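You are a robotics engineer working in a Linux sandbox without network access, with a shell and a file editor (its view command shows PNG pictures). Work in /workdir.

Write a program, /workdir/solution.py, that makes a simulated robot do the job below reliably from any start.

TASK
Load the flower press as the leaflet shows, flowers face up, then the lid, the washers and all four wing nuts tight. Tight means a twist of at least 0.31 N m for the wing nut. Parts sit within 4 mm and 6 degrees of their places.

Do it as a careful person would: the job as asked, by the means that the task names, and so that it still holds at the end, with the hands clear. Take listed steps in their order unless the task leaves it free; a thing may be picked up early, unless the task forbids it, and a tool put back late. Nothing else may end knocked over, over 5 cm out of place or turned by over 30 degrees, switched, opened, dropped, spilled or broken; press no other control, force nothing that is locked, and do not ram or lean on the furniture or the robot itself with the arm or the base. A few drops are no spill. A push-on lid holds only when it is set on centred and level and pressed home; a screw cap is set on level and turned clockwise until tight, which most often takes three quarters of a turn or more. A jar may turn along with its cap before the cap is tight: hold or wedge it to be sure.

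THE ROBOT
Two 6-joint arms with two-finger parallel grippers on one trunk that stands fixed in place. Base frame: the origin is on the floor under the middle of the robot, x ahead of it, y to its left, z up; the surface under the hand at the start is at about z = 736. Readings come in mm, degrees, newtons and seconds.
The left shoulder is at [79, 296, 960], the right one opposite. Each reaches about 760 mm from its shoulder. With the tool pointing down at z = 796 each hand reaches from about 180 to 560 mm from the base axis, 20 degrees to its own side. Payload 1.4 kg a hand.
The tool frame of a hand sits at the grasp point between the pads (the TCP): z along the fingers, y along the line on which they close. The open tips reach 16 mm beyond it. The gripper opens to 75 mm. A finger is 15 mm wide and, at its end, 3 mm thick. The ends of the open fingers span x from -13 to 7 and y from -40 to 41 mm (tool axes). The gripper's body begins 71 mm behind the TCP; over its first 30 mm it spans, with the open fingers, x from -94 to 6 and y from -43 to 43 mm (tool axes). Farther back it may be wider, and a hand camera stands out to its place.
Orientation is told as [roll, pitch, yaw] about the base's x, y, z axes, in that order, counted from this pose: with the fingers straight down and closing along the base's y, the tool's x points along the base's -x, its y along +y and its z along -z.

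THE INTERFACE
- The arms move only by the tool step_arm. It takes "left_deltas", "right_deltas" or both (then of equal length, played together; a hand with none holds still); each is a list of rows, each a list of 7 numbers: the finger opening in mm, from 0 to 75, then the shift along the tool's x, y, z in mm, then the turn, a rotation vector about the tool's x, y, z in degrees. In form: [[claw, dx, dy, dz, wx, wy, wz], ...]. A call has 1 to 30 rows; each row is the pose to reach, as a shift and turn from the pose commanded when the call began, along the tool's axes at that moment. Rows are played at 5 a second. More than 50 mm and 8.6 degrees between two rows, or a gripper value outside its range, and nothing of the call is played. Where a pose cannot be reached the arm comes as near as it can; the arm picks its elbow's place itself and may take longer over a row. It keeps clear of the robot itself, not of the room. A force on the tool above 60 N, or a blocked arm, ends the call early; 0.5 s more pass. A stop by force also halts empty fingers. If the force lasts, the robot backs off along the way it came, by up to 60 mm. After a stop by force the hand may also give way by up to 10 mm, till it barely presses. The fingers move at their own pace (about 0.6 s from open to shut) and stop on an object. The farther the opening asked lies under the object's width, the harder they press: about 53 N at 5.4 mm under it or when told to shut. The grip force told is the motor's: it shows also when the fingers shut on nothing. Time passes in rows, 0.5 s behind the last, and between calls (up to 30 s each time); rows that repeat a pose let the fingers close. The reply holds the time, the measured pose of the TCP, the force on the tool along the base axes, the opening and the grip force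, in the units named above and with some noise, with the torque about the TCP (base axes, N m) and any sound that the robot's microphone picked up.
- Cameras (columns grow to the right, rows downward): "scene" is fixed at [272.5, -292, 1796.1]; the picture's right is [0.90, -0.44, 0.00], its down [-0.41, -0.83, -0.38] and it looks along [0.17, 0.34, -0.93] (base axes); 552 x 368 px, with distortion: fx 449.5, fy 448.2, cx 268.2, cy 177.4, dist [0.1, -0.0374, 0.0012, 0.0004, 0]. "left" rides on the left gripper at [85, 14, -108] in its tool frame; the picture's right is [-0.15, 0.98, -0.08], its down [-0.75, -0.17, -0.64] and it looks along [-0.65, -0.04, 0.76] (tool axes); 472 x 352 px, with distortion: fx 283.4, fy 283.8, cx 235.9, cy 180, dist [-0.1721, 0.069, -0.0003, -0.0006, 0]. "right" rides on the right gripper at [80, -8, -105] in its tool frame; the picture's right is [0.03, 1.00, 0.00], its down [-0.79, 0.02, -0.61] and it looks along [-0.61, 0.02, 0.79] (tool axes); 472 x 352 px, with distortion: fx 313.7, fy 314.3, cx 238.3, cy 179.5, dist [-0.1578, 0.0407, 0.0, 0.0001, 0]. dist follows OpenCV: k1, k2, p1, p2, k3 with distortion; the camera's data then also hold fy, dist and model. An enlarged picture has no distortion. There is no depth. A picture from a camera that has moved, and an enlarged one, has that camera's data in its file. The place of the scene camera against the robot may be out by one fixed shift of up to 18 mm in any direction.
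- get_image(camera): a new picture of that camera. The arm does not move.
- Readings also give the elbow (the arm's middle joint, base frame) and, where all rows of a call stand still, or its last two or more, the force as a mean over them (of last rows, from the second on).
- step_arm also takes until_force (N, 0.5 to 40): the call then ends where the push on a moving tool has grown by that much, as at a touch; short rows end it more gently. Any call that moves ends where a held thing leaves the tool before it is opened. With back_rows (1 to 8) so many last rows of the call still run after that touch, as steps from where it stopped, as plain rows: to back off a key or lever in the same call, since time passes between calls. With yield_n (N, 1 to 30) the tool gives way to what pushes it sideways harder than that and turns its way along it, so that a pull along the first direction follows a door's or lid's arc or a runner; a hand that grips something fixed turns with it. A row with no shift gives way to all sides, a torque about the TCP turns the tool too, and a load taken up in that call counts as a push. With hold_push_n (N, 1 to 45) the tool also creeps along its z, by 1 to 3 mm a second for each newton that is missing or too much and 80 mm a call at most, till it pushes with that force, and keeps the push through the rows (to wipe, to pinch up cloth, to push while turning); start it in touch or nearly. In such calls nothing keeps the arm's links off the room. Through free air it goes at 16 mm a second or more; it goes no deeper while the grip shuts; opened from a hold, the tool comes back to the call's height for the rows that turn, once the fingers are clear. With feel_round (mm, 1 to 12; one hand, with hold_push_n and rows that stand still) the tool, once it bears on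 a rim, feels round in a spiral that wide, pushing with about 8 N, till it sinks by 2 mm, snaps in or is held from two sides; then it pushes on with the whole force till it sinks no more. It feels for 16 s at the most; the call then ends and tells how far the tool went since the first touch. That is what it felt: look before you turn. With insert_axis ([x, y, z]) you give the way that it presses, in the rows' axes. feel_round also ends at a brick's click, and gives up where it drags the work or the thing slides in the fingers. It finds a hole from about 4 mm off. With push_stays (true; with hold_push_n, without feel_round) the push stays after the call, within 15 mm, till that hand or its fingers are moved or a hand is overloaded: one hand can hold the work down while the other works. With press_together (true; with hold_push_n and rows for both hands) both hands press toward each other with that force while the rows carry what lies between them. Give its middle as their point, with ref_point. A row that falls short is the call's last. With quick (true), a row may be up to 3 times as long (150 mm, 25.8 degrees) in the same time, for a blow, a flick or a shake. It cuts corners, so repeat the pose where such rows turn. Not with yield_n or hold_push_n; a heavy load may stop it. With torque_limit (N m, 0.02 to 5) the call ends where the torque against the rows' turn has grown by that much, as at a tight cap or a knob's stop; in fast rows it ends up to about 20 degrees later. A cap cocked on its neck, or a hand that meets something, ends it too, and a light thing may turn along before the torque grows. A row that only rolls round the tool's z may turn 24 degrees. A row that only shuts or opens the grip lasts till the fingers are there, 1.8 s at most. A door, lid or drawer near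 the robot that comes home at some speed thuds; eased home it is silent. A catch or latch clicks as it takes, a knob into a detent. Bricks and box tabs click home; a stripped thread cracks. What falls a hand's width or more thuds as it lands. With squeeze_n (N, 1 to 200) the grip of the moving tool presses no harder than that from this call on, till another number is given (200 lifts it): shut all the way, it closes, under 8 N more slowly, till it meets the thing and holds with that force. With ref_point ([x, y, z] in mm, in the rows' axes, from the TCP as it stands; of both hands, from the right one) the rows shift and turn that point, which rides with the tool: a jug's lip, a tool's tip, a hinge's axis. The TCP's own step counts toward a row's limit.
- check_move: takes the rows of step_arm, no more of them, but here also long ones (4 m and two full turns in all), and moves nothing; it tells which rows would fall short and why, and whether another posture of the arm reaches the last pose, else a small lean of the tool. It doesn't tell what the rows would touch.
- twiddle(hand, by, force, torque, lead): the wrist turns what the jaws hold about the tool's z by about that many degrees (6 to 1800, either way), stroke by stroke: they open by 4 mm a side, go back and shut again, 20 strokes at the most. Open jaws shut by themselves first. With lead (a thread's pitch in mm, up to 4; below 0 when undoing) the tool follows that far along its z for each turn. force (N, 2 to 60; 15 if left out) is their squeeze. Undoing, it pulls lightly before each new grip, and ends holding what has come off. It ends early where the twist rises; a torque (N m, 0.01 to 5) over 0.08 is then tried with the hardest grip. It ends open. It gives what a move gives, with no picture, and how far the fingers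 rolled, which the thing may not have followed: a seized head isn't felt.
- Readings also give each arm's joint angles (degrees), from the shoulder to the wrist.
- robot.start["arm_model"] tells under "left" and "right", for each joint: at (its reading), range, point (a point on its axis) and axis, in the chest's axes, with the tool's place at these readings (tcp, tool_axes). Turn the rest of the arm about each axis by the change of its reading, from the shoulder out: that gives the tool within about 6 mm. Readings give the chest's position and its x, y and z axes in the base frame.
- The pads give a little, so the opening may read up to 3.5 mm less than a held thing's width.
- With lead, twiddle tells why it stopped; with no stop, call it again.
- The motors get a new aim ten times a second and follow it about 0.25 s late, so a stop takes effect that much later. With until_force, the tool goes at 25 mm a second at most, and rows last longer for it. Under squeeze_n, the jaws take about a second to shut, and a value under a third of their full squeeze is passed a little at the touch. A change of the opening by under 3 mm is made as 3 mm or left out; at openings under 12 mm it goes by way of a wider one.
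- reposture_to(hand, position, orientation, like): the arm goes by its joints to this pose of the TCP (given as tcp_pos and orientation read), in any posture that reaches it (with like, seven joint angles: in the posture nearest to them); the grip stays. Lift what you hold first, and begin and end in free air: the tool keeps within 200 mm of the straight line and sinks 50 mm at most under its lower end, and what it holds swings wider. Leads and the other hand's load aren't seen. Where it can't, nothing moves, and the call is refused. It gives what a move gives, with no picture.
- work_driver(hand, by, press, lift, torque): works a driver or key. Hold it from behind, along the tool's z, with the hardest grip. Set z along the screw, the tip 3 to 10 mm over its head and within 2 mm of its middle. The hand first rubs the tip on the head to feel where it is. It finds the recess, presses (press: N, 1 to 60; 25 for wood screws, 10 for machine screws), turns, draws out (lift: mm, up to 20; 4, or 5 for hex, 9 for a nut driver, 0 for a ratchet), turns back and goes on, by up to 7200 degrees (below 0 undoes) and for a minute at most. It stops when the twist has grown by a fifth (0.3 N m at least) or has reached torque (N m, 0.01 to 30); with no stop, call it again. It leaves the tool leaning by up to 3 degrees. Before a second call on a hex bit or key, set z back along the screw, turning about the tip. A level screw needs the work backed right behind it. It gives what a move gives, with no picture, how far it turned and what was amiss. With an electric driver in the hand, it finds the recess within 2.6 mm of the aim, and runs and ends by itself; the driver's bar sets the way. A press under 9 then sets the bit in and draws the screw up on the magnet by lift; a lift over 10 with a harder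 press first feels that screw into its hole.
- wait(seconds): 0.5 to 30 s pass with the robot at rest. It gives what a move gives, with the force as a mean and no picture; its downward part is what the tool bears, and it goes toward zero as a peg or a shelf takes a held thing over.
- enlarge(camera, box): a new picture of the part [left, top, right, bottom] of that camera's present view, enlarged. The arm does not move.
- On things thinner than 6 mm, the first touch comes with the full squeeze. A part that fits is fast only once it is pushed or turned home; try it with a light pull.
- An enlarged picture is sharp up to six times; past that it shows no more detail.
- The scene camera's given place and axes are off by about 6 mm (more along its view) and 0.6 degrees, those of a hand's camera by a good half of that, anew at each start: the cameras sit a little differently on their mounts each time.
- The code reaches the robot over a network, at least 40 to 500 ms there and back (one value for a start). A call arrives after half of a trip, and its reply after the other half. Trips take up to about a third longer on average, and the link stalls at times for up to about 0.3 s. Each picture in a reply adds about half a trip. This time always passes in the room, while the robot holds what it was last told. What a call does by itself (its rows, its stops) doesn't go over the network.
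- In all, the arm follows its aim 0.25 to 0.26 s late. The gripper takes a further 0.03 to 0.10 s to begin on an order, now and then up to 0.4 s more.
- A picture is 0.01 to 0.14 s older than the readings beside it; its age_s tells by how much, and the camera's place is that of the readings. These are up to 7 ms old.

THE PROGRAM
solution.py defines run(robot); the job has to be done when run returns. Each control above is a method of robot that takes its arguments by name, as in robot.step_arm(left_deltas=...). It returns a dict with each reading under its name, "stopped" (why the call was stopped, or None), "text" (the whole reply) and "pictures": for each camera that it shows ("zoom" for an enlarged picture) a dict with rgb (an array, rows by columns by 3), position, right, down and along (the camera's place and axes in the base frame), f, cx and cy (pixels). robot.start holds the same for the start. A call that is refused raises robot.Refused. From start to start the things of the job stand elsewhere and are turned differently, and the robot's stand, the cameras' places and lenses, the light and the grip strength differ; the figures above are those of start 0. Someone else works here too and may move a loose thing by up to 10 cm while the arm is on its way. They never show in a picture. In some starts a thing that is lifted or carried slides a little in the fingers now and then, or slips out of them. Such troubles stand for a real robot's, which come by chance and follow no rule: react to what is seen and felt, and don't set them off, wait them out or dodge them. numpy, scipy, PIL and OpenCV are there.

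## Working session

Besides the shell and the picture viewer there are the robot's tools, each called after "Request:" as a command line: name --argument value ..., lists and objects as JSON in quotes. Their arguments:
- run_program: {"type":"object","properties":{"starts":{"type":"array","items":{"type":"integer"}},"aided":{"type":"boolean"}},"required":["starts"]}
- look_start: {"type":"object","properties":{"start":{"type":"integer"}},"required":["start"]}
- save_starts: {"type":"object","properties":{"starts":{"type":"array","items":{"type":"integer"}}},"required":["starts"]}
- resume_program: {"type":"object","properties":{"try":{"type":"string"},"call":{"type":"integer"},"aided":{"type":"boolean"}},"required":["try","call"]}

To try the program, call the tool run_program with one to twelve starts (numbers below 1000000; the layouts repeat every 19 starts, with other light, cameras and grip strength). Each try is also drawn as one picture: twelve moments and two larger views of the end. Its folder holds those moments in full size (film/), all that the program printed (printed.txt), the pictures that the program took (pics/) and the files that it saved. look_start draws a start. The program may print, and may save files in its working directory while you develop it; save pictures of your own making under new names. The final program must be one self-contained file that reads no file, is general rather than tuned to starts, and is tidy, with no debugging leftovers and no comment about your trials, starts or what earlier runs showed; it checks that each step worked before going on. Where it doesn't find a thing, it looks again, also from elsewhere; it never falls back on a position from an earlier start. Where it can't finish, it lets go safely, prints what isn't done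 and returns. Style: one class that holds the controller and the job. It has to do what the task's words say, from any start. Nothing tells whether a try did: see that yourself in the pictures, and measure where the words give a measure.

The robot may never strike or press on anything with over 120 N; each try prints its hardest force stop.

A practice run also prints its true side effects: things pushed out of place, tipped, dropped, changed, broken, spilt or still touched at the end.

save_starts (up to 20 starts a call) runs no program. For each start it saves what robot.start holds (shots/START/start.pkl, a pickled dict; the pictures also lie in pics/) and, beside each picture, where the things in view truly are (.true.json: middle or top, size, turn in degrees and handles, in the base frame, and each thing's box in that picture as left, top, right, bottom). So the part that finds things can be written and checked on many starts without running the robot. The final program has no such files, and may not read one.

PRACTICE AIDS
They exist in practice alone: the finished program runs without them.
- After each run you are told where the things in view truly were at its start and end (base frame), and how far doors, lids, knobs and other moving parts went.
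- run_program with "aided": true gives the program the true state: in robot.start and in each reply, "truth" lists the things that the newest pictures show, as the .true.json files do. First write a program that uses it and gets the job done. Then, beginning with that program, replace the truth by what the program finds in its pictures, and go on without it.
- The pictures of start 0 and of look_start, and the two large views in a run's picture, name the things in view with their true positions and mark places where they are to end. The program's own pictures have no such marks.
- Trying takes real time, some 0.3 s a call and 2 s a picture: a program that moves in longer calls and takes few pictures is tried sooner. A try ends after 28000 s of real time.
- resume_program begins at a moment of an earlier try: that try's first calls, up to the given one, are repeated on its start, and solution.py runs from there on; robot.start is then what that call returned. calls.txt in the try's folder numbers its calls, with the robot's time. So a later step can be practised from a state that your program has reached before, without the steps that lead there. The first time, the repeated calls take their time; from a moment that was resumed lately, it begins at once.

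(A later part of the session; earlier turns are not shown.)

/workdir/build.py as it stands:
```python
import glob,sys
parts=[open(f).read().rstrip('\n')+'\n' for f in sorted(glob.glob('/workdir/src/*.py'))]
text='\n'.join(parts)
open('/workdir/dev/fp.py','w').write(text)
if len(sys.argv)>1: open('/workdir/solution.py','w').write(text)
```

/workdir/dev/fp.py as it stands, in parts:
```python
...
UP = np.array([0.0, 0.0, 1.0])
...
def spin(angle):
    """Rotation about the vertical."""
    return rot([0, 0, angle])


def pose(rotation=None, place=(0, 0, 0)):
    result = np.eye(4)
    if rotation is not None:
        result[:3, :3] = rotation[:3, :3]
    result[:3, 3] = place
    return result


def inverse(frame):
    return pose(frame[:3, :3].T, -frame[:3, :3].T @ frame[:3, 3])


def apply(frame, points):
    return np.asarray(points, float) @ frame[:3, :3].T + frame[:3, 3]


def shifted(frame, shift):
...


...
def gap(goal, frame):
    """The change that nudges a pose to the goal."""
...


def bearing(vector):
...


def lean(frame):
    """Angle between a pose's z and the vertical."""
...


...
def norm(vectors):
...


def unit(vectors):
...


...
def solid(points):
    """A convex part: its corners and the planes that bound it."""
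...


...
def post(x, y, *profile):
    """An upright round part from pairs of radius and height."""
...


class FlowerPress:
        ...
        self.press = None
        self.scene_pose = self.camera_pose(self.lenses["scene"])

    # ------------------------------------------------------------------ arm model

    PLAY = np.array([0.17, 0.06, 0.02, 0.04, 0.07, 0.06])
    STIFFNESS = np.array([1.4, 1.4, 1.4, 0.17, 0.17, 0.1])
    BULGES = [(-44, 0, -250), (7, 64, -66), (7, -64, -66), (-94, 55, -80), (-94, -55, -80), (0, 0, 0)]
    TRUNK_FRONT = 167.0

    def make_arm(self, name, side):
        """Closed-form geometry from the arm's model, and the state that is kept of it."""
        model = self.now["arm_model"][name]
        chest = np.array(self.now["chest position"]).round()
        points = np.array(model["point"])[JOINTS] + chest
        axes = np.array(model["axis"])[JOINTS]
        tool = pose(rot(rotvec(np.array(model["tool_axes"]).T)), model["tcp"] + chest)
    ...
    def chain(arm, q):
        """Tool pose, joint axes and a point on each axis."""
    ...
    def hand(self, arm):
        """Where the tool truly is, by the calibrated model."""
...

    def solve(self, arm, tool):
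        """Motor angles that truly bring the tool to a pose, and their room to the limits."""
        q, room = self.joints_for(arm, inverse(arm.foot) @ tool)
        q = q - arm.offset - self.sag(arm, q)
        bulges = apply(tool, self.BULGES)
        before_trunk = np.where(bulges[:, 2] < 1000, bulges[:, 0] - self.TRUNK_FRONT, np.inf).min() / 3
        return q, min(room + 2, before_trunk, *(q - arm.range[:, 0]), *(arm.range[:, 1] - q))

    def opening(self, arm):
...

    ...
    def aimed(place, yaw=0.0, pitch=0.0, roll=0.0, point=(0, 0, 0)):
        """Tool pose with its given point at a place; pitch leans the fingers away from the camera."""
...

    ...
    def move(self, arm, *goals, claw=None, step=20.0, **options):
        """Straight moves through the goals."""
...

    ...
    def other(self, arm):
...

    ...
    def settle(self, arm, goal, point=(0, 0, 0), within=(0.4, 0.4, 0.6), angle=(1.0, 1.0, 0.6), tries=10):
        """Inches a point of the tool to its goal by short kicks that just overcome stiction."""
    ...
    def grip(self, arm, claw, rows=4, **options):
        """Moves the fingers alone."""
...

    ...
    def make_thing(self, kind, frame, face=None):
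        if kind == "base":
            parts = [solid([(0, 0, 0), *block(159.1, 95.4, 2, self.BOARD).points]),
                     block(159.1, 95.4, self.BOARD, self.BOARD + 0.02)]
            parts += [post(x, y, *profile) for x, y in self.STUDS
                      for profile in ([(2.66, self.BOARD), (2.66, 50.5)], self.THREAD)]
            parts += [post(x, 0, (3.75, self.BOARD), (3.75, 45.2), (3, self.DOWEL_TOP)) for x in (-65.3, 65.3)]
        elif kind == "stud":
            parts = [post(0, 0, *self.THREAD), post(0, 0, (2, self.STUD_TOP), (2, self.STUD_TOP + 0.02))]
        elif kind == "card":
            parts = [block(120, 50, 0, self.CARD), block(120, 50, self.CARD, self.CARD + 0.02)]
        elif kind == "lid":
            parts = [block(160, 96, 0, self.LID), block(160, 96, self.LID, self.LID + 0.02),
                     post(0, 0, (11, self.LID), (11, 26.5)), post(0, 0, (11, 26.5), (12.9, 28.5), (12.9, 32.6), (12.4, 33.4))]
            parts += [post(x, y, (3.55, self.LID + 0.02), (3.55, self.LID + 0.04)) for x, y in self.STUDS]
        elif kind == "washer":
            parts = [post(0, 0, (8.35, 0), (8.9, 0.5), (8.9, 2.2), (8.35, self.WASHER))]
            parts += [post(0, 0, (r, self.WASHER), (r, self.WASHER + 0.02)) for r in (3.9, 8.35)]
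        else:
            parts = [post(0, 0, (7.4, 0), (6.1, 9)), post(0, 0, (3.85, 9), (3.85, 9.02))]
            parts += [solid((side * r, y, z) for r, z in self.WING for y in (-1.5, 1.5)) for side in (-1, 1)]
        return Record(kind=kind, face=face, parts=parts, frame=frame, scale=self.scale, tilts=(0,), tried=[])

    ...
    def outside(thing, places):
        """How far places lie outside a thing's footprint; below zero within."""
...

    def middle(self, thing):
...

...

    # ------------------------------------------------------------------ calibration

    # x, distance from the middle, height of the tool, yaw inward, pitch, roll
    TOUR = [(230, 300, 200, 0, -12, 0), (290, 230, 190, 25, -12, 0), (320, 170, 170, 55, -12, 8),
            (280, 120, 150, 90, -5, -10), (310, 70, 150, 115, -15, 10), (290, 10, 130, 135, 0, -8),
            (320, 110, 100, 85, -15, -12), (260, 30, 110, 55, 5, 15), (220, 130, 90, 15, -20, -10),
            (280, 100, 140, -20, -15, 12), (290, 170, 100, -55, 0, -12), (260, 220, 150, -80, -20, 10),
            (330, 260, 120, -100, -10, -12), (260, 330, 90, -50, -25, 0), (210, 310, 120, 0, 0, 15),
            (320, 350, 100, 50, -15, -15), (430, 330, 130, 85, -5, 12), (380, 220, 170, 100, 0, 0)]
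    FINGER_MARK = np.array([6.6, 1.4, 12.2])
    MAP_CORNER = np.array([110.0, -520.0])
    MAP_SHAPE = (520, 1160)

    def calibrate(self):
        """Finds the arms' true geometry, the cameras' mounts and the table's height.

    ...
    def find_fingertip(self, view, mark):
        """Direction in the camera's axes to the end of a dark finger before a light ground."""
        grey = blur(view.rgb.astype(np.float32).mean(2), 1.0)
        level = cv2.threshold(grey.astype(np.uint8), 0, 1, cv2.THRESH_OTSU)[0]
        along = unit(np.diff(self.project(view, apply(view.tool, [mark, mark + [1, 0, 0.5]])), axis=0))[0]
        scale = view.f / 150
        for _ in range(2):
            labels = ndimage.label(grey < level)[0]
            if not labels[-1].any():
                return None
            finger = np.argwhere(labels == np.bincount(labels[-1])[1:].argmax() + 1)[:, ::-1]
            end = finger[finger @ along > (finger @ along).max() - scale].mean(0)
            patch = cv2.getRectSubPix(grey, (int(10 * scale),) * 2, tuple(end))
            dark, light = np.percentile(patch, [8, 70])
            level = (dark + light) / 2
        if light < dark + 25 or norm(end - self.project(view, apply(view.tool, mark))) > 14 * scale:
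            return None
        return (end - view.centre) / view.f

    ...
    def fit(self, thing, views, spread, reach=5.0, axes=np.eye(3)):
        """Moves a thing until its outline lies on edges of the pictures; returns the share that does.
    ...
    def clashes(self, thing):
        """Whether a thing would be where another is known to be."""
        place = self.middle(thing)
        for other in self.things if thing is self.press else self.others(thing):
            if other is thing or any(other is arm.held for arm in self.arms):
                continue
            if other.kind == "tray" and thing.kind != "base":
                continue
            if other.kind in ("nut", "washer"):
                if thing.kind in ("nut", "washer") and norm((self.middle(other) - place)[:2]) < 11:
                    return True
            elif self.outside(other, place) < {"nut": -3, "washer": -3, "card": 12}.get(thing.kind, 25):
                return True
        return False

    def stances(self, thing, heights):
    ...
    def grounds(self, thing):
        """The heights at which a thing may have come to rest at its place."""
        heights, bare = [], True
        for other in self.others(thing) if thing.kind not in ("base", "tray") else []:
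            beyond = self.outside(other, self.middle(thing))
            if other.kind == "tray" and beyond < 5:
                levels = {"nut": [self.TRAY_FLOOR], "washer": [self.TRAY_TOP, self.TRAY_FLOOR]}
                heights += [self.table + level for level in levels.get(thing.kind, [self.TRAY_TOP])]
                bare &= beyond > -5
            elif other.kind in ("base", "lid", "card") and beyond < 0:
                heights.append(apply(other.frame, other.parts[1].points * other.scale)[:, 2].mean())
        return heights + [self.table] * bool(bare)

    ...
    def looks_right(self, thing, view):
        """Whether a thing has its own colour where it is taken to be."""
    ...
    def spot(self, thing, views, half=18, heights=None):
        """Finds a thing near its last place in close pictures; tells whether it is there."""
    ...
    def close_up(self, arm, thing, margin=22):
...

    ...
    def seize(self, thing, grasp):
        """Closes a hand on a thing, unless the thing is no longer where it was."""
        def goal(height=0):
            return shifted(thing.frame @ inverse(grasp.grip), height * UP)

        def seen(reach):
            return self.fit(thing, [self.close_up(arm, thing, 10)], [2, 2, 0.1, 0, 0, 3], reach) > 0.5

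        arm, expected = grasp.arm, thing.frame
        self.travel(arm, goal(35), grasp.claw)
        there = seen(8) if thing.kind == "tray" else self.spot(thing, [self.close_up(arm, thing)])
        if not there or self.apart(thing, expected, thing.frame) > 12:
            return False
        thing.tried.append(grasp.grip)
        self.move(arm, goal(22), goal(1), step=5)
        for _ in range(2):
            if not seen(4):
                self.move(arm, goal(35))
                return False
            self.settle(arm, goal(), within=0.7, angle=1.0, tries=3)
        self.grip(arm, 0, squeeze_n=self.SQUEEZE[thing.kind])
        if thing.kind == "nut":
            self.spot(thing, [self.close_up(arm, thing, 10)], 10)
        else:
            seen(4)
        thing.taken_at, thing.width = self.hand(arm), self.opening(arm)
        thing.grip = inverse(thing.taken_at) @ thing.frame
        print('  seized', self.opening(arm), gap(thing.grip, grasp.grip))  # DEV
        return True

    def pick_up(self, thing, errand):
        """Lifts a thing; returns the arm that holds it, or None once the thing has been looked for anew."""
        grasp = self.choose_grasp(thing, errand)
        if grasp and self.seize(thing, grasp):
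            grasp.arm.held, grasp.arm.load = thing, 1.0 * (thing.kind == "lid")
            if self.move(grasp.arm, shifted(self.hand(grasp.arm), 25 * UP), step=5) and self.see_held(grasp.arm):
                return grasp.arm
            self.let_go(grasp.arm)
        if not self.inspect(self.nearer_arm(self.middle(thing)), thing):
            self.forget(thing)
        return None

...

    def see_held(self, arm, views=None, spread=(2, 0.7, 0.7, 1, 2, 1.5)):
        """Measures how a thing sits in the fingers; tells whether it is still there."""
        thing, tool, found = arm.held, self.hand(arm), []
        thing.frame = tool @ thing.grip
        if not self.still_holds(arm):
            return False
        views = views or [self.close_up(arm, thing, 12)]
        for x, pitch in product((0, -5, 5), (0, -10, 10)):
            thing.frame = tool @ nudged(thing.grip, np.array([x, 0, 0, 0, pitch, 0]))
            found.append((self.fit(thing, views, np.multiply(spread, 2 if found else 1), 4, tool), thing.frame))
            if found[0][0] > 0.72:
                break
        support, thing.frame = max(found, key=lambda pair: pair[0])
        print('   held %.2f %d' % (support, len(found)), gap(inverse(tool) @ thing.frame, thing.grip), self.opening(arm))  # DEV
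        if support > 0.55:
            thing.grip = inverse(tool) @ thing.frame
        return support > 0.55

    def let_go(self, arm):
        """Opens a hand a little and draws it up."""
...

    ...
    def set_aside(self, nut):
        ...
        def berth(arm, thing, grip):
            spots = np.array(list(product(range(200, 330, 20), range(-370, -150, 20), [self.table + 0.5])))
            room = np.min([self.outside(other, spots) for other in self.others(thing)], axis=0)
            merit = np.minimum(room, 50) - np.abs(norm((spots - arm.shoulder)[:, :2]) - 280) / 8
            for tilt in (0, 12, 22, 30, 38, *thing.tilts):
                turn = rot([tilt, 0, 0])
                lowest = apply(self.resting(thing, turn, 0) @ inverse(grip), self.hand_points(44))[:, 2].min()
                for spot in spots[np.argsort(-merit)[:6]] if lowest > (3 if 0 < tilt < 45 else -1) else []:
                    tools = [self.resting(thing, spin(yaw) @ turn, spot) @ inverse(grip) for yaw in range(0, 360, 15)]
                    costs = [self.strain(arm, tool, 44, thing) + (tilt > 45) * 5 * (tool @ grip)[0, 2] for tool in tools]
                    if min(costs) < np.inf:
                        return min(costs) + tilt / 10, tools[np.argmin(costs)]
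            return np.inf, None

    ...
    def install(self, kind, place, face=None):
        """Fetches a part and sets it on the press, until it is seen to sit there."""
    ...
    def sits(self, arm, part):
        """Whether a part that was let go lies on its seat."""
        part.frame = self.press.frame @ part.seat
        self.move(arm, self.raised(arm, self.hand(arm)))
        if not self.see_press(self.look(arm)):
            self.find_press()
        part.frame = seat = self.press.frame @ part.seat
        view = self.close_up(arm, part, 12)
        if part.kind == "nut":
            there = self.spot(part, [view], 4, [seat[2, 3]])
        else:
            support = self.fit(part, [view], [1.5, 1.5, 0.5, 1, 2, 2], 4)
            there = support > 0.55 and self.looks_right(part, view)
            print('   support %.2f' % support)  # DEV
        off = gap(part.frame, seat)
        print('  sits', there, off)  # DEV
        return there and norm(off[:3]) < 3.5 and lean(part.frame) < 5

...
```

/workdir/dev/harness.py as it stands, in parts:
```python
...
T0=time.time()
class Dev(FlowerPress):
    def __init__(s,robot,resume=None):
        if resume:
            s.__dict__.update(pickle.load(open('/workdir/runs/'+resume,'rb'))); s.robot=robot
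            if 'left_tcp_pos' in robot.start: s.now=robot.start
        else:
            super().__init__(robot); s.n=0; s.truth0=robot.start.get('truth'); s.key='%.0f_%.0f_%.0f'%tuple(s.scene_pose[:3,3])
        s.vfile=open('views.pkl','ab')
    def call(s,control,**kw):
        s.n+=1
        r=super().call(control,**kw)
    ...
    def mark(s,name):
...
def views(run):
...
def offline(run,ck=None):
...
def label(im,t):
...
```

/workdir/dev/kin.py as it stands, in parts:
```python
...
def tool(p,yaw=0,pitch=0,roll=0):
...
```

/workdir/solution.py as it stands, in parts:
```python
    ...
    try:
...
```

```bash
cd /workdir && python3 - <<'E'
import sys; sys.path.insert(0,'dev'); from ed import *
sub('dev/harness.py','''        s.n+=1
''','''        s.n+=1
        if time.time()-T0>Dev.budget: Dev.budget=1e9; raise KeyError('dev budget')
''')
sub('dev/harness.py','''class Dev(FlowerPress):
''','''class Dev(FlowerPress):
    budget=600
''')
E
sed -n '/gate -5.8 -8.0/,+14p' runs/021*/log.txt | cut -c1-150
cat > tmp/w4.py <<'E'
import sys; sys.path.insert(0,'dev')
from harness import *
V=views('021_start0'); s=offline('021_start0',951)
ns=[n for n in V if 951<n<1046]; print(ns)
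pick=[n for n in ns if V[n].f>500]
ims=[label(cv2.resize(np.ascontiguousarray(V[n].rgb[:350,:470,::-1]),(290,216),interpolation=cv2.INTER_AREA),str(n)) for n in pick]
ims=ims[:5]+ims[-10:]
while len(ims)%5: ims.append(ims[0]*0)
cv2.imwrite('tmp/s.png',np.vstack([np.hstack(ims[i:i+5]) for i in range(0,len(ims),5)]))
E
python3 tmp/w4.py
```

```text
  gate -5.8 -8.0 [ 0.44 -0.65  2.16  0.28  0.31 -0.76] [ 0.5   0.    0.5  -0.05  0.02 -0.02] 1034
  sits False [0. 0. 0. 0. 0. 0.]
   spot nut 0.24 0.57 [333.54  79.43 742.59] 59 96
   spot nut 0.22 0.64 [330.21  76.15 745.16] 62 3
grasp nut [ 387.83 -200.09  741.7 ] ('right', (0, 0, 13), 30, 0, 45, 0, 45, 4.6)
   spot nut 0.55 0.92 [ 386.7  -198.48  741.1 ] -58 117
   spot nut 0.46 0.64 [ 400.5  -182.47  741.28] 170 120
  seized 30.8 [-1.14  0.1   2.07  1.57 -0.04  0.77]
   held 0.95 1 [-0.31  0.06  0.35 -0.21 -0.44 -0.16] 30.8
   spot nut 0.43 0.89 [ 321.72 -193.76  745.2 ] 178 0
grasp nut [ 321.72 -193.76  745.2 ] ('right', (0, 0, 8.5), 358, 14, 0, 0, 18, 9.2)
   spot nut 0.51 0.88 [ 322.42 -193.82  745.18] 178 1
   spot nut 0.34 0.94 [ 321.3  -193.56  745.14] 178 1
  seized 2.5 [-0.9   0.08  0.13  0.43 -0.84 -0.18]
   held 0.93 1 [-0.1   0.05  0.31  0.03 -0.03 -0.11] 2.5
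[953, 955, 959, 964, 966, 974, 976, 978, 980, 984, 989, 991, 997, 999, 1001, 1003, 1007, 1012, 1014, 1016, 1017, 1024, 1025, 1033, 1034, 1038, 1039, 1041, 1043, 1045]
```

View /workdir/tmp/s.png

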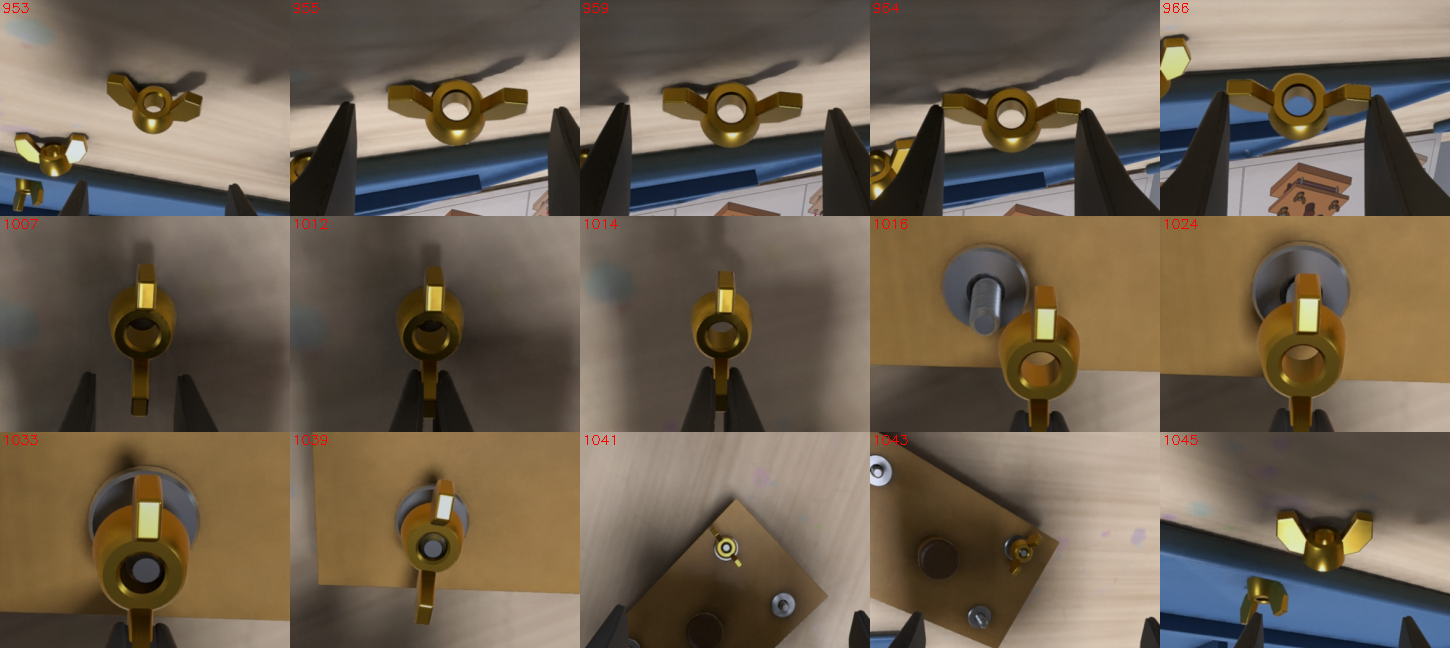

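```bash
cd /workdir && sed -n '/grasp nut \[ 450.1 /,+32p' runs/021*/log.txt | cut -c1-190 | grep -v "row 2"; cat > tmp/w4.py <<'E'
import sys; sys.path.insert(0,'dev')
from harness import *
V=views('021_start0'); s=offline('021_start0',951)
ns=[n for n in V if 2362<n<2425]
for n in ns[-6:]: print(n,V[n].angles,V[n].tool[:3,3],V[n].tool[:3,0],V[n].tool[:3,2],V[n].frame[:3,3], s.chain(s.right,V[n].angles)[2][2:5].round().tolist())
ims=[label(cv2.resize(np.ascontiguousarray(V[n].rgb[:350,:470,::-1]),(245,182),interpolation=cv2.INTER_AREA),str(n)) for n in ns][:24]
while len(ims)%6: ims.append(ims[0]*0)
cv2.imwrite('tmp/s.png',np.vstack([np.hstack(ims[i:i+6]) for i in range(0,len(ims),6)]))
E
python3 tmp/w4.py
```

```text
grasp nut [ 450.1  -285.73  742.86] ('right', (0, 0, 9), 286, 0, 20, 0, 35.0, 35.8)
   spot nut 0.64 0.94 [ 449.78 -285.63  742.27] 87 96
   spot nut 0.22 0.63 [ 450.81 -285.41  742.31] 131 98
  seized 14.0 [ -2.19  -0.06   2.95  -7.83   1.53 -29.41]
   held 0.72 9 [-2.03  0.47 -0.07  1.22 11.39  2.14] 14.0
   spot nut 0.56 0.64 [ 316.94 -369.26  742.72] -129 95
grasp nut [ 316.94 -369.26  742.72] ('right', (0, 0, 13), -39, 0, 45, 0, 45, 4.4)
   spot nut 0.33 0.90 [ 318.55 -368.88  741.65] -130 97
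   spot nut 0.22 0.62 [ 310.39 -382.97  743.01] -37 94
  seized 15.4 [ -2.78  -4.43  12.29 -54.37 -10.1  -34.95]
   spot nut 0.51 0.66 [ 307.47 -365.94  742.8 ] -111 95
grasp nut [ 307.47 -365.94  742.8 ] ('right', (0, 0, 13), -21, 0, 35, 0, 45, 7.3)
  [2411 step_arm] ["right hand out of reach, approached as far as the arm can: row 11 (row 11: the arm would meet the robot's body; short by 9.0 mm and 0.0 degrees)"]
   spot nut 0.34 0.72 [ 304.37 -365.69  742.08] -106 98
   spot nut 0.34 0.79 [ 305.47 -365.99  741.86] -107 97
  seized 21.0 [41.35  1.89 57.52  4.36 -2.84 -6.23]
   spot nut 0.53 0.65 [ 306.51 -366.37  742.72] -109 95
grasp nut [ 444.08 -194.86  748.54] ('right', (0, 0, 8.5), -11, 14, 0, 0, 18, 9.1)
   spot nut 0.60 0.91 [ 445.07 -195.55  748.61] -11 0
   spot nut 0.40 0.93 [ 444.84 -195.93  748.91] -11 1
  seized 2.5 [-0.32  0.2  -0.55 -0.08  0.02 -0.07]
   held 0.93 1 [ 0.24  0.01 -0.52 -0.32 -0.41  0.19] 2.5
   held 0.94 1 [ 0.18  0.13 -0.32 -0.05  0.02  0.27] 2.5
   stud 0.89 [-0.72  0.23] -0.5486354616205062
   bring 75.7 False [ 0.35 -0.99 -4.02  0.68 -1.84 -0.28] 2464
   held 0.94 1 [ 0.14 -0.09 -0.27  0.   -0.1   0.31] 2.5
2403 [  6.76  21.11 160.61 -29.68 128.79  25.95] [ 303.82 -359.98  755.54] [-0.65  0.29 -0.7 ] [ 0.45 -0.59 -0.66] [ 193.45 -272.2   775.48] [[174.0, -286.0, 1206.0], [227.0, -280.0, 960.0], [261.0, -276.0, 894.0]]
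2408 [ 11.     3.74 124.08  58.56 112.12 -79.92] [ 310.48 -356.3   914.24] [-0.01 -0.91  0.41] [ 0.   -0.41 -0.91] [ 315.79 -384.26 1053.79] [[97.0, -293.0, 1223.0], [323.0, -249.0, 1121.0], [315.0, -251.0, 1047.0]]
2410 [ -9.41   4.64 115.84  60.77  96.76 -10.77] [ 287.26 -365.03  913.02] [-1.    0.02  0.02] [-0.02 -0.14 -0.99] [ 206.64 -353.67 1029.88] [[101.0, -307.0, 1223.0], [339.0, -346.0, 1151.0], [338.0, -346.0, 1077.0]]
2413 [-13.09 -11.2  158.51  -0.8   93.69   1.96] [ 299.12 -363.29  822.42] [-0.78  0.27 -0.57] [ 0.53 -0.2  -0.82] [ 170.79 -323.5   869.67] [[30.0, -293.0, 1219.0], [208.0, -334.0, 1045.0], [247.0, -344.0, 984.0]]
2416 [-13.08 -11.2  158.51  -0.81  93.79   1.96] [ 299.1  -363.56  822.48] [-0.77  0.27 -0.57] [ 0.53 -0.21 -0.82] [ 170.81 -323.58  869.68] [[30.0, -293.0, 1219.0], [208.0, -334.0, 1045.0], [247.0, -344.0, 984.0]]
2423 [-13.04 -10.93 158.47  -0.95  93.87   1.96] [ 299.22 -363.65  821.83] [-0.78  0.27 -0.57] [ 0.53 -0.21 -0.82] [ 171.03 -323.62  869.25] [[31.0, -293.0, 1219.0], [208.0, -334.0, 1045.0], [248.0, -344.0, 983.0]]
```

View /workdir/tmp/s.png

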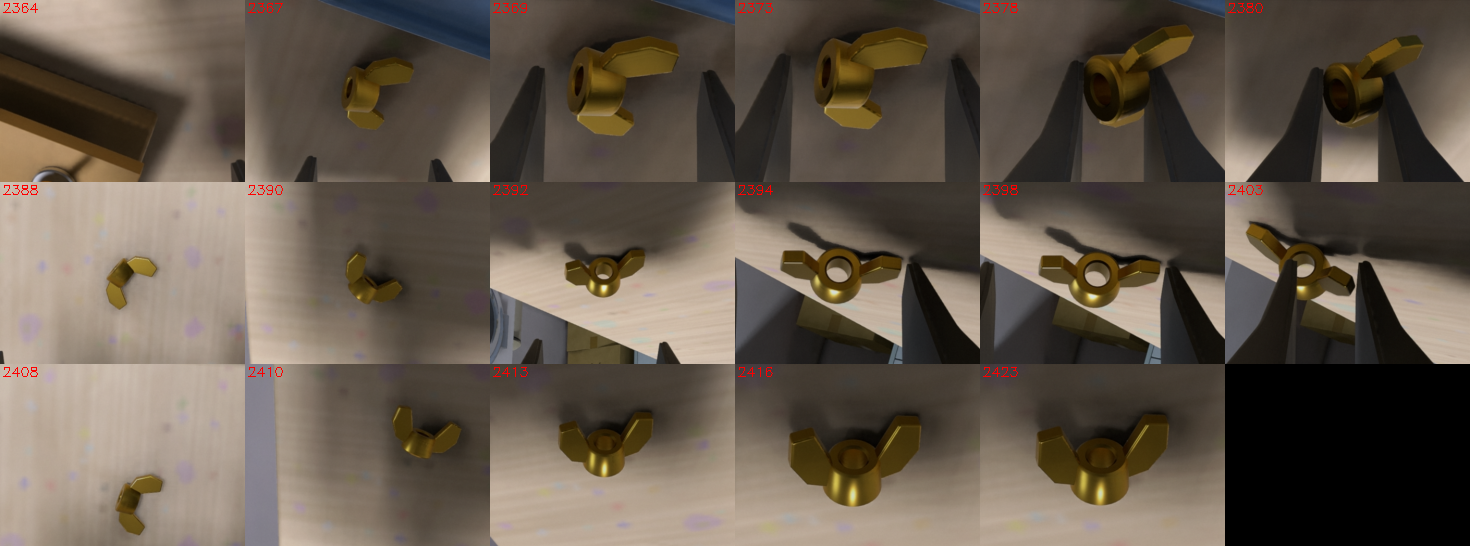

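```bash
cd /workdir && cat > tmp/e.py <<'E'
import sys; sys.path.insert(0,'dev'); from ed import *
sub('35','''post(0, 0, (8.35, 0), (8.9, 0.5), (8.9, 2.2), (8.35, self.WASHER))''','''post(0, 0, (8.5, 0), (9.1, 0.5), (9.1, 2.2), (8.5, self.WASHER))''')
sub('35','for r in (3.9, 8.35)','for r in (4, 8.5)')
sub('10','return q, min(room + 2, before_trunk,','return q, min(room + 2, before_trunk, self.FOLDED - q[2],')
sub('10','    TRUNK_FRONT = 167.0','    TRUNK_FRONT, FOLDED = 167.0, 157.0')
sub('55','''            elif self.outside(other, place) < {"nut": -3, "washer": -3, "card": 12}.get(thing.kind, 25):
                return True
''','''            elif self.outside(other, place) < {"nut": -3, "washer": -3, "card": 12}.get(thing.kind, 25):
                if place[2] < self.top_of(other) + 0.5 or thing.kind in ("base", "lid"):
                    return True
''')
sub('55','''heights.append(apply(other.frame, other.parts[1].points * other.scale)[:, 2].mean())
        return heights + [self.table] * bool(bare)''','''heights.append(self.top_of(other))
        return heights + [self.table] * bool(bare)

    @staticmethod
    def top_of(thing):
        return apply(thing.frame, thing.parts[1].points * thing.scale)[:, 2].mean()''')
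sub('60','''        for _ in range(2):
            if not seen(4):
                self.move(arm, goal(35))
                return False
            self.settle(arm, goal(), within=0.7, angle=1.0, tries=3)
        self.grip(arm, 0, squeeze_n=self.SQUEEZE[thing.kind])
        if thing.kind == "nut":
            self.spot(thing, [self.close_up(arm, thing, 10)], 10)
        else:
            seen(4)
''','''        for attempt in range(4):
            if not seen(4):
                break
            self.settle(arm, goal(), within=0.7, angle=1.0, tries=4)
            print('   settled', gap(goal(), self.hand(arm)), arm.q)  # DEV
            if attempt and norm(gap(goal(), self.hand(arm))[:3]) < attempt + 0.3:
                return self.close_on(arm, thing)
        self.move(arm, shifted(self.hand(arm), 35 * UP))
        return False

    def close_on(self, arm, thing):
        """Shuts a hand and notes how the thing has come to sit in it; tells whether it met the thing."""
        self.grip(arm, 0, squeeze_n=self.SQUEEZE[thing.kind])
        view, before, found = self.close_up(arm, thing, 10), thing.frame, []
        tilt = 5 * (thing.kind == "nut")
        for yaw in (0, -15, 15, -30, 30) if thing.kind == "nut" else (0,):
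            thing.frame = pose(spin(yaw), self.middle(thing)) @ shifted(before, -self.middle(thing))
            found.append((self.fit(thing, [view], [2, 2, 0.1 + tilt / 10, tilt, tilt, 3 + tilt], 4), thing.frame))
            thing.frame = before
        thing.frame = max(found, key=lambda pair: pair[0])[1]
''')
sub('60','''        print('  seized', self.opening(arm), gap(thing.grip, grasp.grip))  # DEV
        return True''','''        print('  seized', self.opening(arm), gap(thing.grip, thing.tried[-1]))  # DEV
        if thing.width < 1.2:
            self.let_go(arm)
        return thing.width >= 1.2''')
sub('60','''self.see_held(grasp.arm):''','''self.see_held(grasp.arm):''')
sub('60','spread=(2, 0.7, 0.7, 1, 2, 1.5)','spread=(2.5, 1, 2.5, 1.5, 3, 2)')
sub('60','np.multiply(spread, 2 if found else 1)','spread')
sub('60','''+ (tilt > 45) * 5 * (tool @ grip)[0, 2] for tool in tools]''','''
                             + (tilt > 45) * 8 * abs((tool @ grip)[:2, 2] @ unit((spot - arm.shoulder)[:2])) for tool in tools]''')
sub('80','''        view = self.close_up(arm, part, 12)
        if part.kind == "nut":
            there = self.spot(part, [view], 4, [seat[2, 3]])
        else:
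            support = self.fit(part, [view], [1.5, 1.5, 0.5, 1, 2, 2], 4)
            there = support > 0.55 and self.looks_right(part, view)
            print('   support %.2f' % support)  # DEV
''','''        if part.kind == "nut":
            return self.see_nut(arm, part)
        view = self.close_up(arm, part, 12)
        support = self.fit(part, [view], [1.5, 1.5, 0.5, 1, 2, 2], 4)
        there = support > 0.55 and self.looks_right(part, view)
        print('   support %.2f' % support)  # DEV
''')
sub('80','lean(part.frame) < 5','lean(part.frame) < (9 if part.kind == "washer" else 3)')
open('src/85_screw.py','w').write('''    # ------------------------------------------------------------------ turning the nuts

    def see_nut(self, arm, nut):
        """Measures a nut's height and turn on its stud; tells whether it is on the stud."""
        stud = self.make_thing("stud", self.press.frame @ pose(None, nut.seat[:3, 3] * [1, 1, 0]))
        nut.frame = self.press.frame @ nut.seat
        view, found = self.close_up(arm, nut, 6), []
        for yaw in sorted(range(-90, 90, 15), key=abs):
            nut.frame = self.press.frame @ nut.seat @ pose(spin(yaw))
            found.append((self.fit(nut, [view], [1, 1, 0, 0, 0, 6], 3), nut.frame))
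            if found[-1][0] > 0.82:
                break
        support, nut.frame = max(found, key=lambda pair: pair[0])
        if support < 0.62 or not self.looks_right(nut, view):
            print('   no nut %.2f' % support)  # DEV
            return False
        nut.seat = inverse(self.press.frame) @ nut.frame
        tip = self.fit(stud, [view], [0.7, 0.7, 0, 0, 0, 0], 1.5)
        ray = nut.frame[:3, 3] + 9 * UP - view.frame[:3, 3]
        nut.frame = shifted(nut.frame, ray * ((stud.frame - nut.frame)[:2, 3] @ ray[:2]) / (ray[:2] @ ray[:2]))
        nut.seat = inverse(self.press.frame) @ nut.frame
        print('   nut %.2f %.2f' % (support, tip), nut.seat[:3, 3] / self.scale, '%.1f' % bearing(nut.seat[:, 0]), 'press', self.press.frame[:3, 3], '%.1f' % bearing(self.press.frame[:, 0]))  # DEV
        return True
''')
E
python3 tmp/e.py && python3 build.py && cat > tmp/t.py <<'E'
import sys; sys.path.insert(0,'dev')
from harness import *
V=views('021_start0'); s=offline('021_start0',951)
for arm in s.arms:
  print([ (round(s.solve(arm,s.aimed([x,y*arm.side,s.table+h],-yaw*arm.side,p,r*arm.side))[1]),round(s.solve(arm,s.aimed([x,y*arm.side,s.table+h],-yaw*arm.side,p,r*arm.side))[0][2])) for x,y,h,yaw,p,r in s.TOUR])
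s.fit(s.press,[V[1038]],[3,3,1,0,0,2],6)
nut=s.make_thing('nut',None); nut.seat=pose(spin(60),np.r_[s.STUDS[0],66]*s.scale)
s.close_up=lambda *a:V[1039]
for i in range(3): print(s.see_nut(s.right,nut))
s.fitted.append(nut)
for i in range(3): print(s.see_nut(s.right,nut))
print([t for t in V[1039].truth if 'nut' in t['name']])
E
python3 tmp/t.py
```

```text
[(14, 118), (14, 103), (20, 97), (20, 101), (12, 105), (9, 86), (16, 85), (7, 104), (18, 117), (14, 93), (17, 140), (15, 128), (15, 142), (19, 120), (12, 143), (23, 104), (39, 112), (27, 103)]
[(13, 117), (13, 102), (18, 97), (19, 100), (12, 104), (9, 85), (15, 83), (7, 103), (18, 116), (13, 92), (18, 139), (15, 127), (16, 141), (19, 119), (12, 142), (21, 103), (34, 111), (26, 102)]
   nut 0.91 0.85 [51.01 29.75 64.65] 83.8 press [342.28   0.18 735.34] 62.3
True
   nut 0.92 0.85 [51.   29.76 64.53] 83.7 press [342.28   0.18 735.34] 62.3
True
   nut 0.92 0.85 [50.99 29.76 64.53] 83.6 press [342.28   0.18 735.34] 62.3
True
   nut 0.92 0.94 [51.   29.64 64.82] 83.6 press [342.28   0.18 735.34] 62.3
True
   nut 0.91 0.94 [51.01 29.64 64.83] 83.7 press [342.28   0.18 735.34] 62.3
True
   nut 0.91 0.94 [51.01 29.64 64.83] 83.7 press [342.28   0.18 735.34] 62.3
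True
[{'name': 'wing nut', 'centre': [341.0, 56.0, 809.0], 'size': [32.0, 15.0, 18.0], 'yaw': -35.0, 'tilt': 0, 'foot_top_z': [800.0, 818.0]}, {'name': 'wing nut', 'centre': [448.0, -288.0, 742.0], 'size': [32.0, 15.0, 18.0], 'yaw': 86.0, 'tilt': 96, 'foot_top_z': [734.0, 750.0]}, {'name': 'wing nut', 'centre': [386.0, -202.0, 741.0], 'size': [32.0, 15.0, 18.0], 'yaw': -60.0, 'tilt': 118, 'foot_top_z': [731.0, 752.0]}, {'name': 'wing nut', 'centre': [442.0, -198.0, 749.0], 'size': [32.0, 15.0, 18.0], 'yaw': 169.0, 'tilt': 0, 'foot_top_z': [740.0, 758.0]}, {'name': 'wing nut tray', 'centre': [543.0, -139.0, 743.0], 'size': [246.0, 246.0, 15.0], 'yaw': -92.0, 'tilt': 0, 'foot_top_z': [736.0, 750.0]}]
```

```bash
cd /workdir && grep -h "step_arm\]" runs/018_start{2,8}/log.txt | head -5 | cut -c1-220; sed -n 12,45p src/40_calibrate.py
```

```text
  [39 step_arm] ["left hand out of reach, approached as far as the arm can: row 7 (row 7: the arm would meet the robot's body; short by 3.0 mm and 5.0 degrees)"]
  [83 step_arm] ["right hand out of reach, approached as far as the arm can: row 7 (row 7: the arm would meet the robot's body; short by 3.0 mm and 5.0 degrees)"]
  [511 step_arm] ['stopped in row 12 (left hand): the held thing left the tool; the commanded pose is now the measured one']
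  [867 step_arm] ["left hand out of reach, approached as far as the arm can: row 15 (row 15: the arm would meet the robot's body; short by 9.0 mm and 2.0 degrees)"]
  [39 step_arm] ["left hand out of reach, approached as far as the arm can: row 7 (row 7: the arm would meet the robot's body; short by 3.0 mm and 4.0 degrees)"]
    MAP_SHAPE = (520, 1160)

    def calibrate(self):
        """Finds the arms' true geometry, the cameras' mounts and the table's height.

        Both hands photograph the table from many postures; its grain has to agree in all pictures.
        """
        views, marks = [], []
        for arm in self.arms:
            self.anchor(arm)
            self.park(arm)
        for arm in self.arms:
            for number, (x, y, height, yaw, pitch, roll) in enumerate(self.TOUR):
                place = [x, y * arm.side, self.table + height]
                self.swing(arm, self.aimed(place, -yaw * arm.side, pitch, roll * arm.side), claw=75)
                views.append(self.look(arm))
                if number in (6, 8, 11):
                    for side in (-1, 1):
                        mark = (self.FINGER_MARK + [0, self.opening(arm) / 2, 0]) * [1, side, 1]
                        view = self.look(arm, apply(self.hand(arm), self.around(mark, 16)))
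                        marks.append((view, mark))
            self.park(arm)
        self.fit_arms(views, marks)
        self.learn_table_tone(views + [self.look()])

    def learn_table_tone(self, views):
        """Notes the colour in which each camera shows the bare table."""
        spots = np.array(list(product(range(180, 340, 8), range(-380, 500, 8), [self.table])))
        for name in self.lenses:
            tones = np.vstack([self.sample(self.tone(view), self.project(view, spots[self.in_sight(view, spots)]))
                               for view in views if view.name == name])
            tones = tones[(tones[:, 2] > 4.5) & (tones[:, 2] < 5.4)]
            if len(tones):
                self.table_tone[name] = np.median(tones, axis=0)
```

```bash
cd /workdir && python3 - <<'E'
import sys; sys.path.insert(0,'dev'); from ed import *
sub('40','(210, 310, 120, 0, 0, 15)','(250, 310, 110, 0, -5, 15)')
E
python3 build.py; cat > solution.py <<'E'
import sys; sys.path.insert(0,'/workdir/dev')
from harness import *
def run(robot):
    sys.stdout=open('log.txt','w',buffering=1); Dev.budget=1000
    s=Dev(robot,resume='018_start0/ck_610.pkl')
    try:
        lid=s.fitted[-1]; lid.parts=s.make_thing('lid',None).parts; lid.seat[2,3]=47.25*s.scale
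        s.press.parts=[solid(apply(lid.seat,p.points*s.scale)/s.scale) for p in lid.parts]+s.make_thing('base',None).parts
        for x,y in s.STUDS: s.install('washer',[x,y,56]); s.mark('washer')
        for x,y in s.STUDS: s.install('nut',[x,y,66]); s.mark('nut')
    except Exception: traceback.print_exc(file=sys.stdout); s.mark('fail')
E
```

```text
(no output)
```

Request:
resume_program --try "018_start0" --call 610 --aided true

```text
start 0: the program ran to its end; ended at 1104 s after 198 calls; force stops 0; side effects: none; picture: runs/022_start0/film.png
truly, at the start (base frame, mm): flower press base middle [547.0, 99.0, 772.0], turned 51.0 degrees; spacer card middle [609.0, 291.0, 751.0], turned -102.0 degrees; daisy blotter middle [679.0, 271.0, 751.0], turned 69.0 degrees; spacer card middle [457.0, 327.0, 751.0], turned 71.0 degrees; pansy blotter middle [636.0, 433.0, 751.0], turned -86.0 degrees; spacer card middle [560.0, 447.0, 751.0], turned 87.0 degrees; fern blotter middle [717.0, 417.0, 751.0], turned 83.0 degrees; spacer card middle [535.0, 310.0, 751.0], turned -102.0 degrees; flower press lid middle [602.0, -122.0, 767.0], turned -94.0 degrees; thick washer middle [534.0, -56.0, 752.0], turned -92.0 degrees; thick washer middle [532.0, -107.0, 752.0], turned 79.0 degrees; thick washer middle [529.0, -166.0, 752.0], turned -96.0 degrees; thick washer middle [525.0, -224.0, 752.0], turned -68.0 degrees; wing nut middle [404.0, -6.0, 742.0], turned 14.0 degrees; wing nut middle [448.0, -288.0, 742.0], turned 86.0 degrees; wing nut middle [386.0, -202.0, 741.0], turned -60.0 degrees
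truly, at the end (base frame, mm): flower press base middle [343.0, -2.0, 772.0], turned 62.0 degrees; spacer card middle [344.0, -2.0, 780.0], turned 62.0 degrees; daisy blotter middle [343.0, -3.0, 761.0], turned -117.0 degrees; spacer card middle [344.0, -2.0, 757.0], turned -117.0 degrees; pansy blotter middle [343.0, -1.0, 769.0], turned -117.0 degrees; spacer card middle [345.0, -2.0, 773.0], turned -117.0 degrees; fern blotter middle [343.0, -3.0, 777.0], turned -118.0 degrees; spacer card middle [343.0, -2.0, 765.0], turned 63.0 degrees; flower press lid middle [343.0, -2.0, 799.0], turned -117.0 degrees; thick washer middle [294.0, -35.0, 793.0], turned -27.0 degrees; thick washer middle [393.0, 30.0, 793.0], turned 142.0 degrees; thick washer middle [345.0, -61.0, 793.0], turned -35.0 degrees; thick washer middle [342.0, 57.0, 793.0], turned -4.0 degrees; wing nut middle [316.0, -188.0, 742.0], turned -61.0 degrees; wing nut middle [448.0, -288.0, 742.0], turned 86.0 degrees; wing nut middle [386.0, -202.0, 741.0], turned -60.0 degrees
```

```bash
cd /workdir; cut -c1-150 runs/022*/log.txt | grep -v "^   spot\|^   bring\|^   held\|^   stud\|^   off" | head -110
```

```text
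grasp washer [ 528.13 -220.66  751.38] ('right', (0, 0, -3), 104, 0, 0, 0, 32, 3.3)
   settled [ 0.56 -0.04  0.68 -0.09  0.11  0.1 ] [ 14.45  57.68  70.06  53.28  88.07 -91.9 ]
   settled [0.31 0.33 0.5  0.17 0.23 0.22] [ 14.47  57.69  70.11  53.22  88.49 -92.19]
  seized 17.1 [-0.85  0.31 -0.54 -0.27 -0.23 -0.14]
  gate -7.5 -9.0 [ 0.7  -0.   10.39  0.19 -0.2  -0.05] [-1.   -2.    0.5  -0.01  0.    0.01] 688
   support 0.87
  sits True [ 0.12  0.45 -0.33 -0.01 -1.57  0.09]
CK washer 694 t=958 real=849
grasp washer [ 531.19 -163.28  751.34] ('right', (0, 0, -3), 285, 0, 0, 0, 32, 3.3)
   settled [ 0.59  0.21  0.17  0.43  0.39 -0.13] [ 9.99 62.73 59.98 58.17 88.71 81.12]
   settled [0.6  0.68 0.21 0.43 0.39 0.08] [ 9.99 62.73 59.98 58.17 88.71 81.12]
  seized 16.2 [ 0.65  0.27 -1.18  0.12  0.57 -0.16]
  gate -7.7 -9.0 [ 0.36  0.43 10.23 -0.28 -0.16  0.21] [ 1.4   1.4   0.   -0.06  0.02  0.02] 718
   support 0.88
  sits True [ 0.33  0.46 -0.12 -0.25 -0.71 -0.05]
CK washer 724 t=998 real=888
grasp washer [ 533.17 -104.06  751.46] ('right', (0, 0, -3), 284, 0, 0, 0, 32, 3.8)
   settled [ 3.35  1.02  3.19  0.85 -0.08  0.11] [16.74 67.86 50.39 63.25 88.7  88.91]
   settled [1.65 0.42 2.41 0.67 0.48 0.04] [16.77 67.55 50.61 62.59 88.71 89.02]
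   settled [ 0.53  0.09  0.63  0.56  0.51 -0.04] [16.78 67.56 50.2  63.01 88.61 89.18]
  seized 16.2 [ 0.16  0.26 -2.09  0.04  0.69 -0.09]
  gate -8.4 -9.0 [ 0.51  0.06  9.51 -0.47 -0.09  0.11] [-1.5   0.   -0.1   0.01  0.   -0.01] 766
   support 0.87
  sits True [ 0.58  0.45 -0.01  0.02 -0.84 -0.23]
CK washer 772 t=1054 real=952
grasp washer [535.35 -52.39 751.5 ] ('right', (0, 0, -3), 270, 0, 0, 0, 32, 5.5)
   settled [-0.18  0.1  -0.36  0.23 -0.03  0.09] [ 22.16  70.74  43.82  66.59  87.99 112.2 ]
   settled [-0.67  0.34 -0.32  0.23 -0.03 -0.08] [ 22.16  70.74  43.82  66.59  87.99 112.2 ]
  seized 17.1 [ 0.56  0.29 -0.3   0.05  0.2   0.14]
  gate -8.9 -9.0 [-0.12 -0.56  8.98  0.83 -0.34  0.01] [ 2.2   0.9   0.7  -0.03  0.01  0.02] 798
   support 0.85
  sits True [ 0.92 -0.29 -0.15 -0.13  0.15  0.19]
CK washer 804 t=1095 real=996
grasp nut [ 317.01 -186.15  742.62] ('right', (0, 0, 13), 27, 0, 20, 0, 45, 11.4)
Traceback (most recent call last):
  File "solution.py", line 10, in run
    for x,y in s.STUDS: s.install('nut',[x,y,66]); s.mark('nut')
                        ~~~~~~~~~^^^^^^^^^^^^^^^^
  File "/workdir/dev/fp.py", line 1584, in install
    arm = self.fetch(kind, face, lambda *how: best_seat(*how)[0])
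  File "/workdir/dev/fp.py", line 1406, in fetch
    self.set_aside(thing)
    ~~~~~~~~~~~~~~^^^^^^^
  File "/workdir/dev/fp.py", line 1430, in set_aside
    arm = self.pick_up(nut, lambda *how: berth(*how)[0])
  File "/workdir/dev/fp.py", line 1354, in pick_up
    if grasp and self.seize(thing, grasp):
                 ~~~~~~~~~~^^^^^^^^^^^^^^
  File "/workdir/dev/fp.py", line 1325, in seize
    if not seen(4):
           ~~~~^^^
  File "/workdir/dev/fp.py", line 1315, in seen
    return self.fit(thing, [self.close_up(arm, thing, 10)], [2, 2, 0.1, 0, 0, 3], reach) > 0.5
                            ~~~~~~~~~~~~~^^^^^^^^^^^^^^^^
  File "/workdir/dev/fp.py", line 1194, in close_up
    return self.look(arm, self.around(self.middle(thing), np.abs(self.corners(thing)[:, 0]).max() + margin))
           ~~~~~~~~~^^^^^^^^^^^^^^^^^^^^^^^^^^^^^^^^^^^^^^^^^^^^^^^^^^^^^^^^^^^^^^^^^^^^^^^^^^^^^^^^^^^^^^^^
  File "/workdir/dev/harness.py", line 24, in look
    v=super().look(*a,**k); v.n=s.n; v.truth=getattr(s,'truth',None)
  File "/workdir/dev/fp.py", line 456, in look
    picture = self.call("enlarge", camera=name, box=box)["pictures"]["zoom"]
              ~~~~~~~~~^^^^^^^^^^^^^^^^^^^^^^^^^^^^^^^^^
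  File "/workdir/dev/harness.py", line 16, in call
    if time.time()-T0>Dev.budget: Dev.budget=1e9; raise KeyError('dev budget')
                                                  ^^^^^^^^^^^^^^^^^^^^^^^^^^^^
KeyError: 'dev budget'
CK fail 809 t=1104 real=1003
```

```bash
cd /workdir && python3 - <<'E'
import sys; sys.path.insert(0,'dev'); from ed import *
sub('dev/harness.py','''        if resume:
''','''        global T0; T0=time.time()
        if resume:
''')
E
sed -i 's/budget=1000/budget=900/' solution.py
```

```text
(no output)
```

Request:
resume_program --try "018_start0" --call 610 --aided true

```text
start 0: the program ran to its end; ended at 1690 s after 632 calls; force stops 0; side effects: fp nut3 is still touched; picture: runs/023_start0/film.png
truly, at the start (base frame, mm): flower press base middle [547.0, 99.0, 772.0], turned 51.0 degrees; spacer card middle [609.0, 291.0, 751.0], turned -102.0 degrees; daisy blotter middle [679.0, 271.0, 751.0], turned 69.0 degrees; spacer card middle [457.0, 327.0, 751.0], turned 71.0 degrees; pansy blotter middle [636.0, 433.0, 751.0], turned -86.0 degrees; spacer card middle [560.0, 447.0, 751.0], turned 87.0 degrees; fern blotter middle [717.0, 417.0, 751.0], turned 83.0 degrees; spacer card middle [535.0, 310.0, 751.0], turned -102.0 degrees; flower press lid middle [602.0, -122.0, 767.0], turned -94.0 degrees; thick washer middle [534.0, -56.0, 752.0], turned -92.0 degrees; thick washer middle [532.0, -107.0, 752.0], turned 79.0 degrees; thick washer middle [529.0, -166.0, 752.0], turned -96.0 degrees; thick washer middle [525.0, -224.0, 752.0], turned -68.0 degrees; wing nut middle [404.0, -6.0, 742.0], turned 14.0 degrees; wing nut middle [448.0, -288.0, 742.0], turned 86.0 degrees; wing nut middle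 [386.0, -202.0, 741.0], turned -60.0 degrees
truly, at the end (base frame, mm): flower press base middle [343.0, -3.0, 772.0], turned 62.0 degrees; spacer card middle [343.0, -3.0, 757.0], turned -118.0 degrees; flower press lid middle [342.0, -3.0, 799.0], turned -118.0 degrees; thick washer middle [294.0, -35.0, 793.0], turned -30.0 degrees; thick washer middle [392.0, 30.0, 793.0], turned 143.0 degrees; wing nut middle [326.0, -178.0, 745.0], turned -93.0 degrees; wing nut middle [342.0, 56.0, 809.0], turned -58.0 degrees; wing nut tray middle [543.0, -139.0, 743.0], turned -92.0 degrees; blotter tray middle [581.0, 368.0, 742.0], turned -104.0 degrees
```

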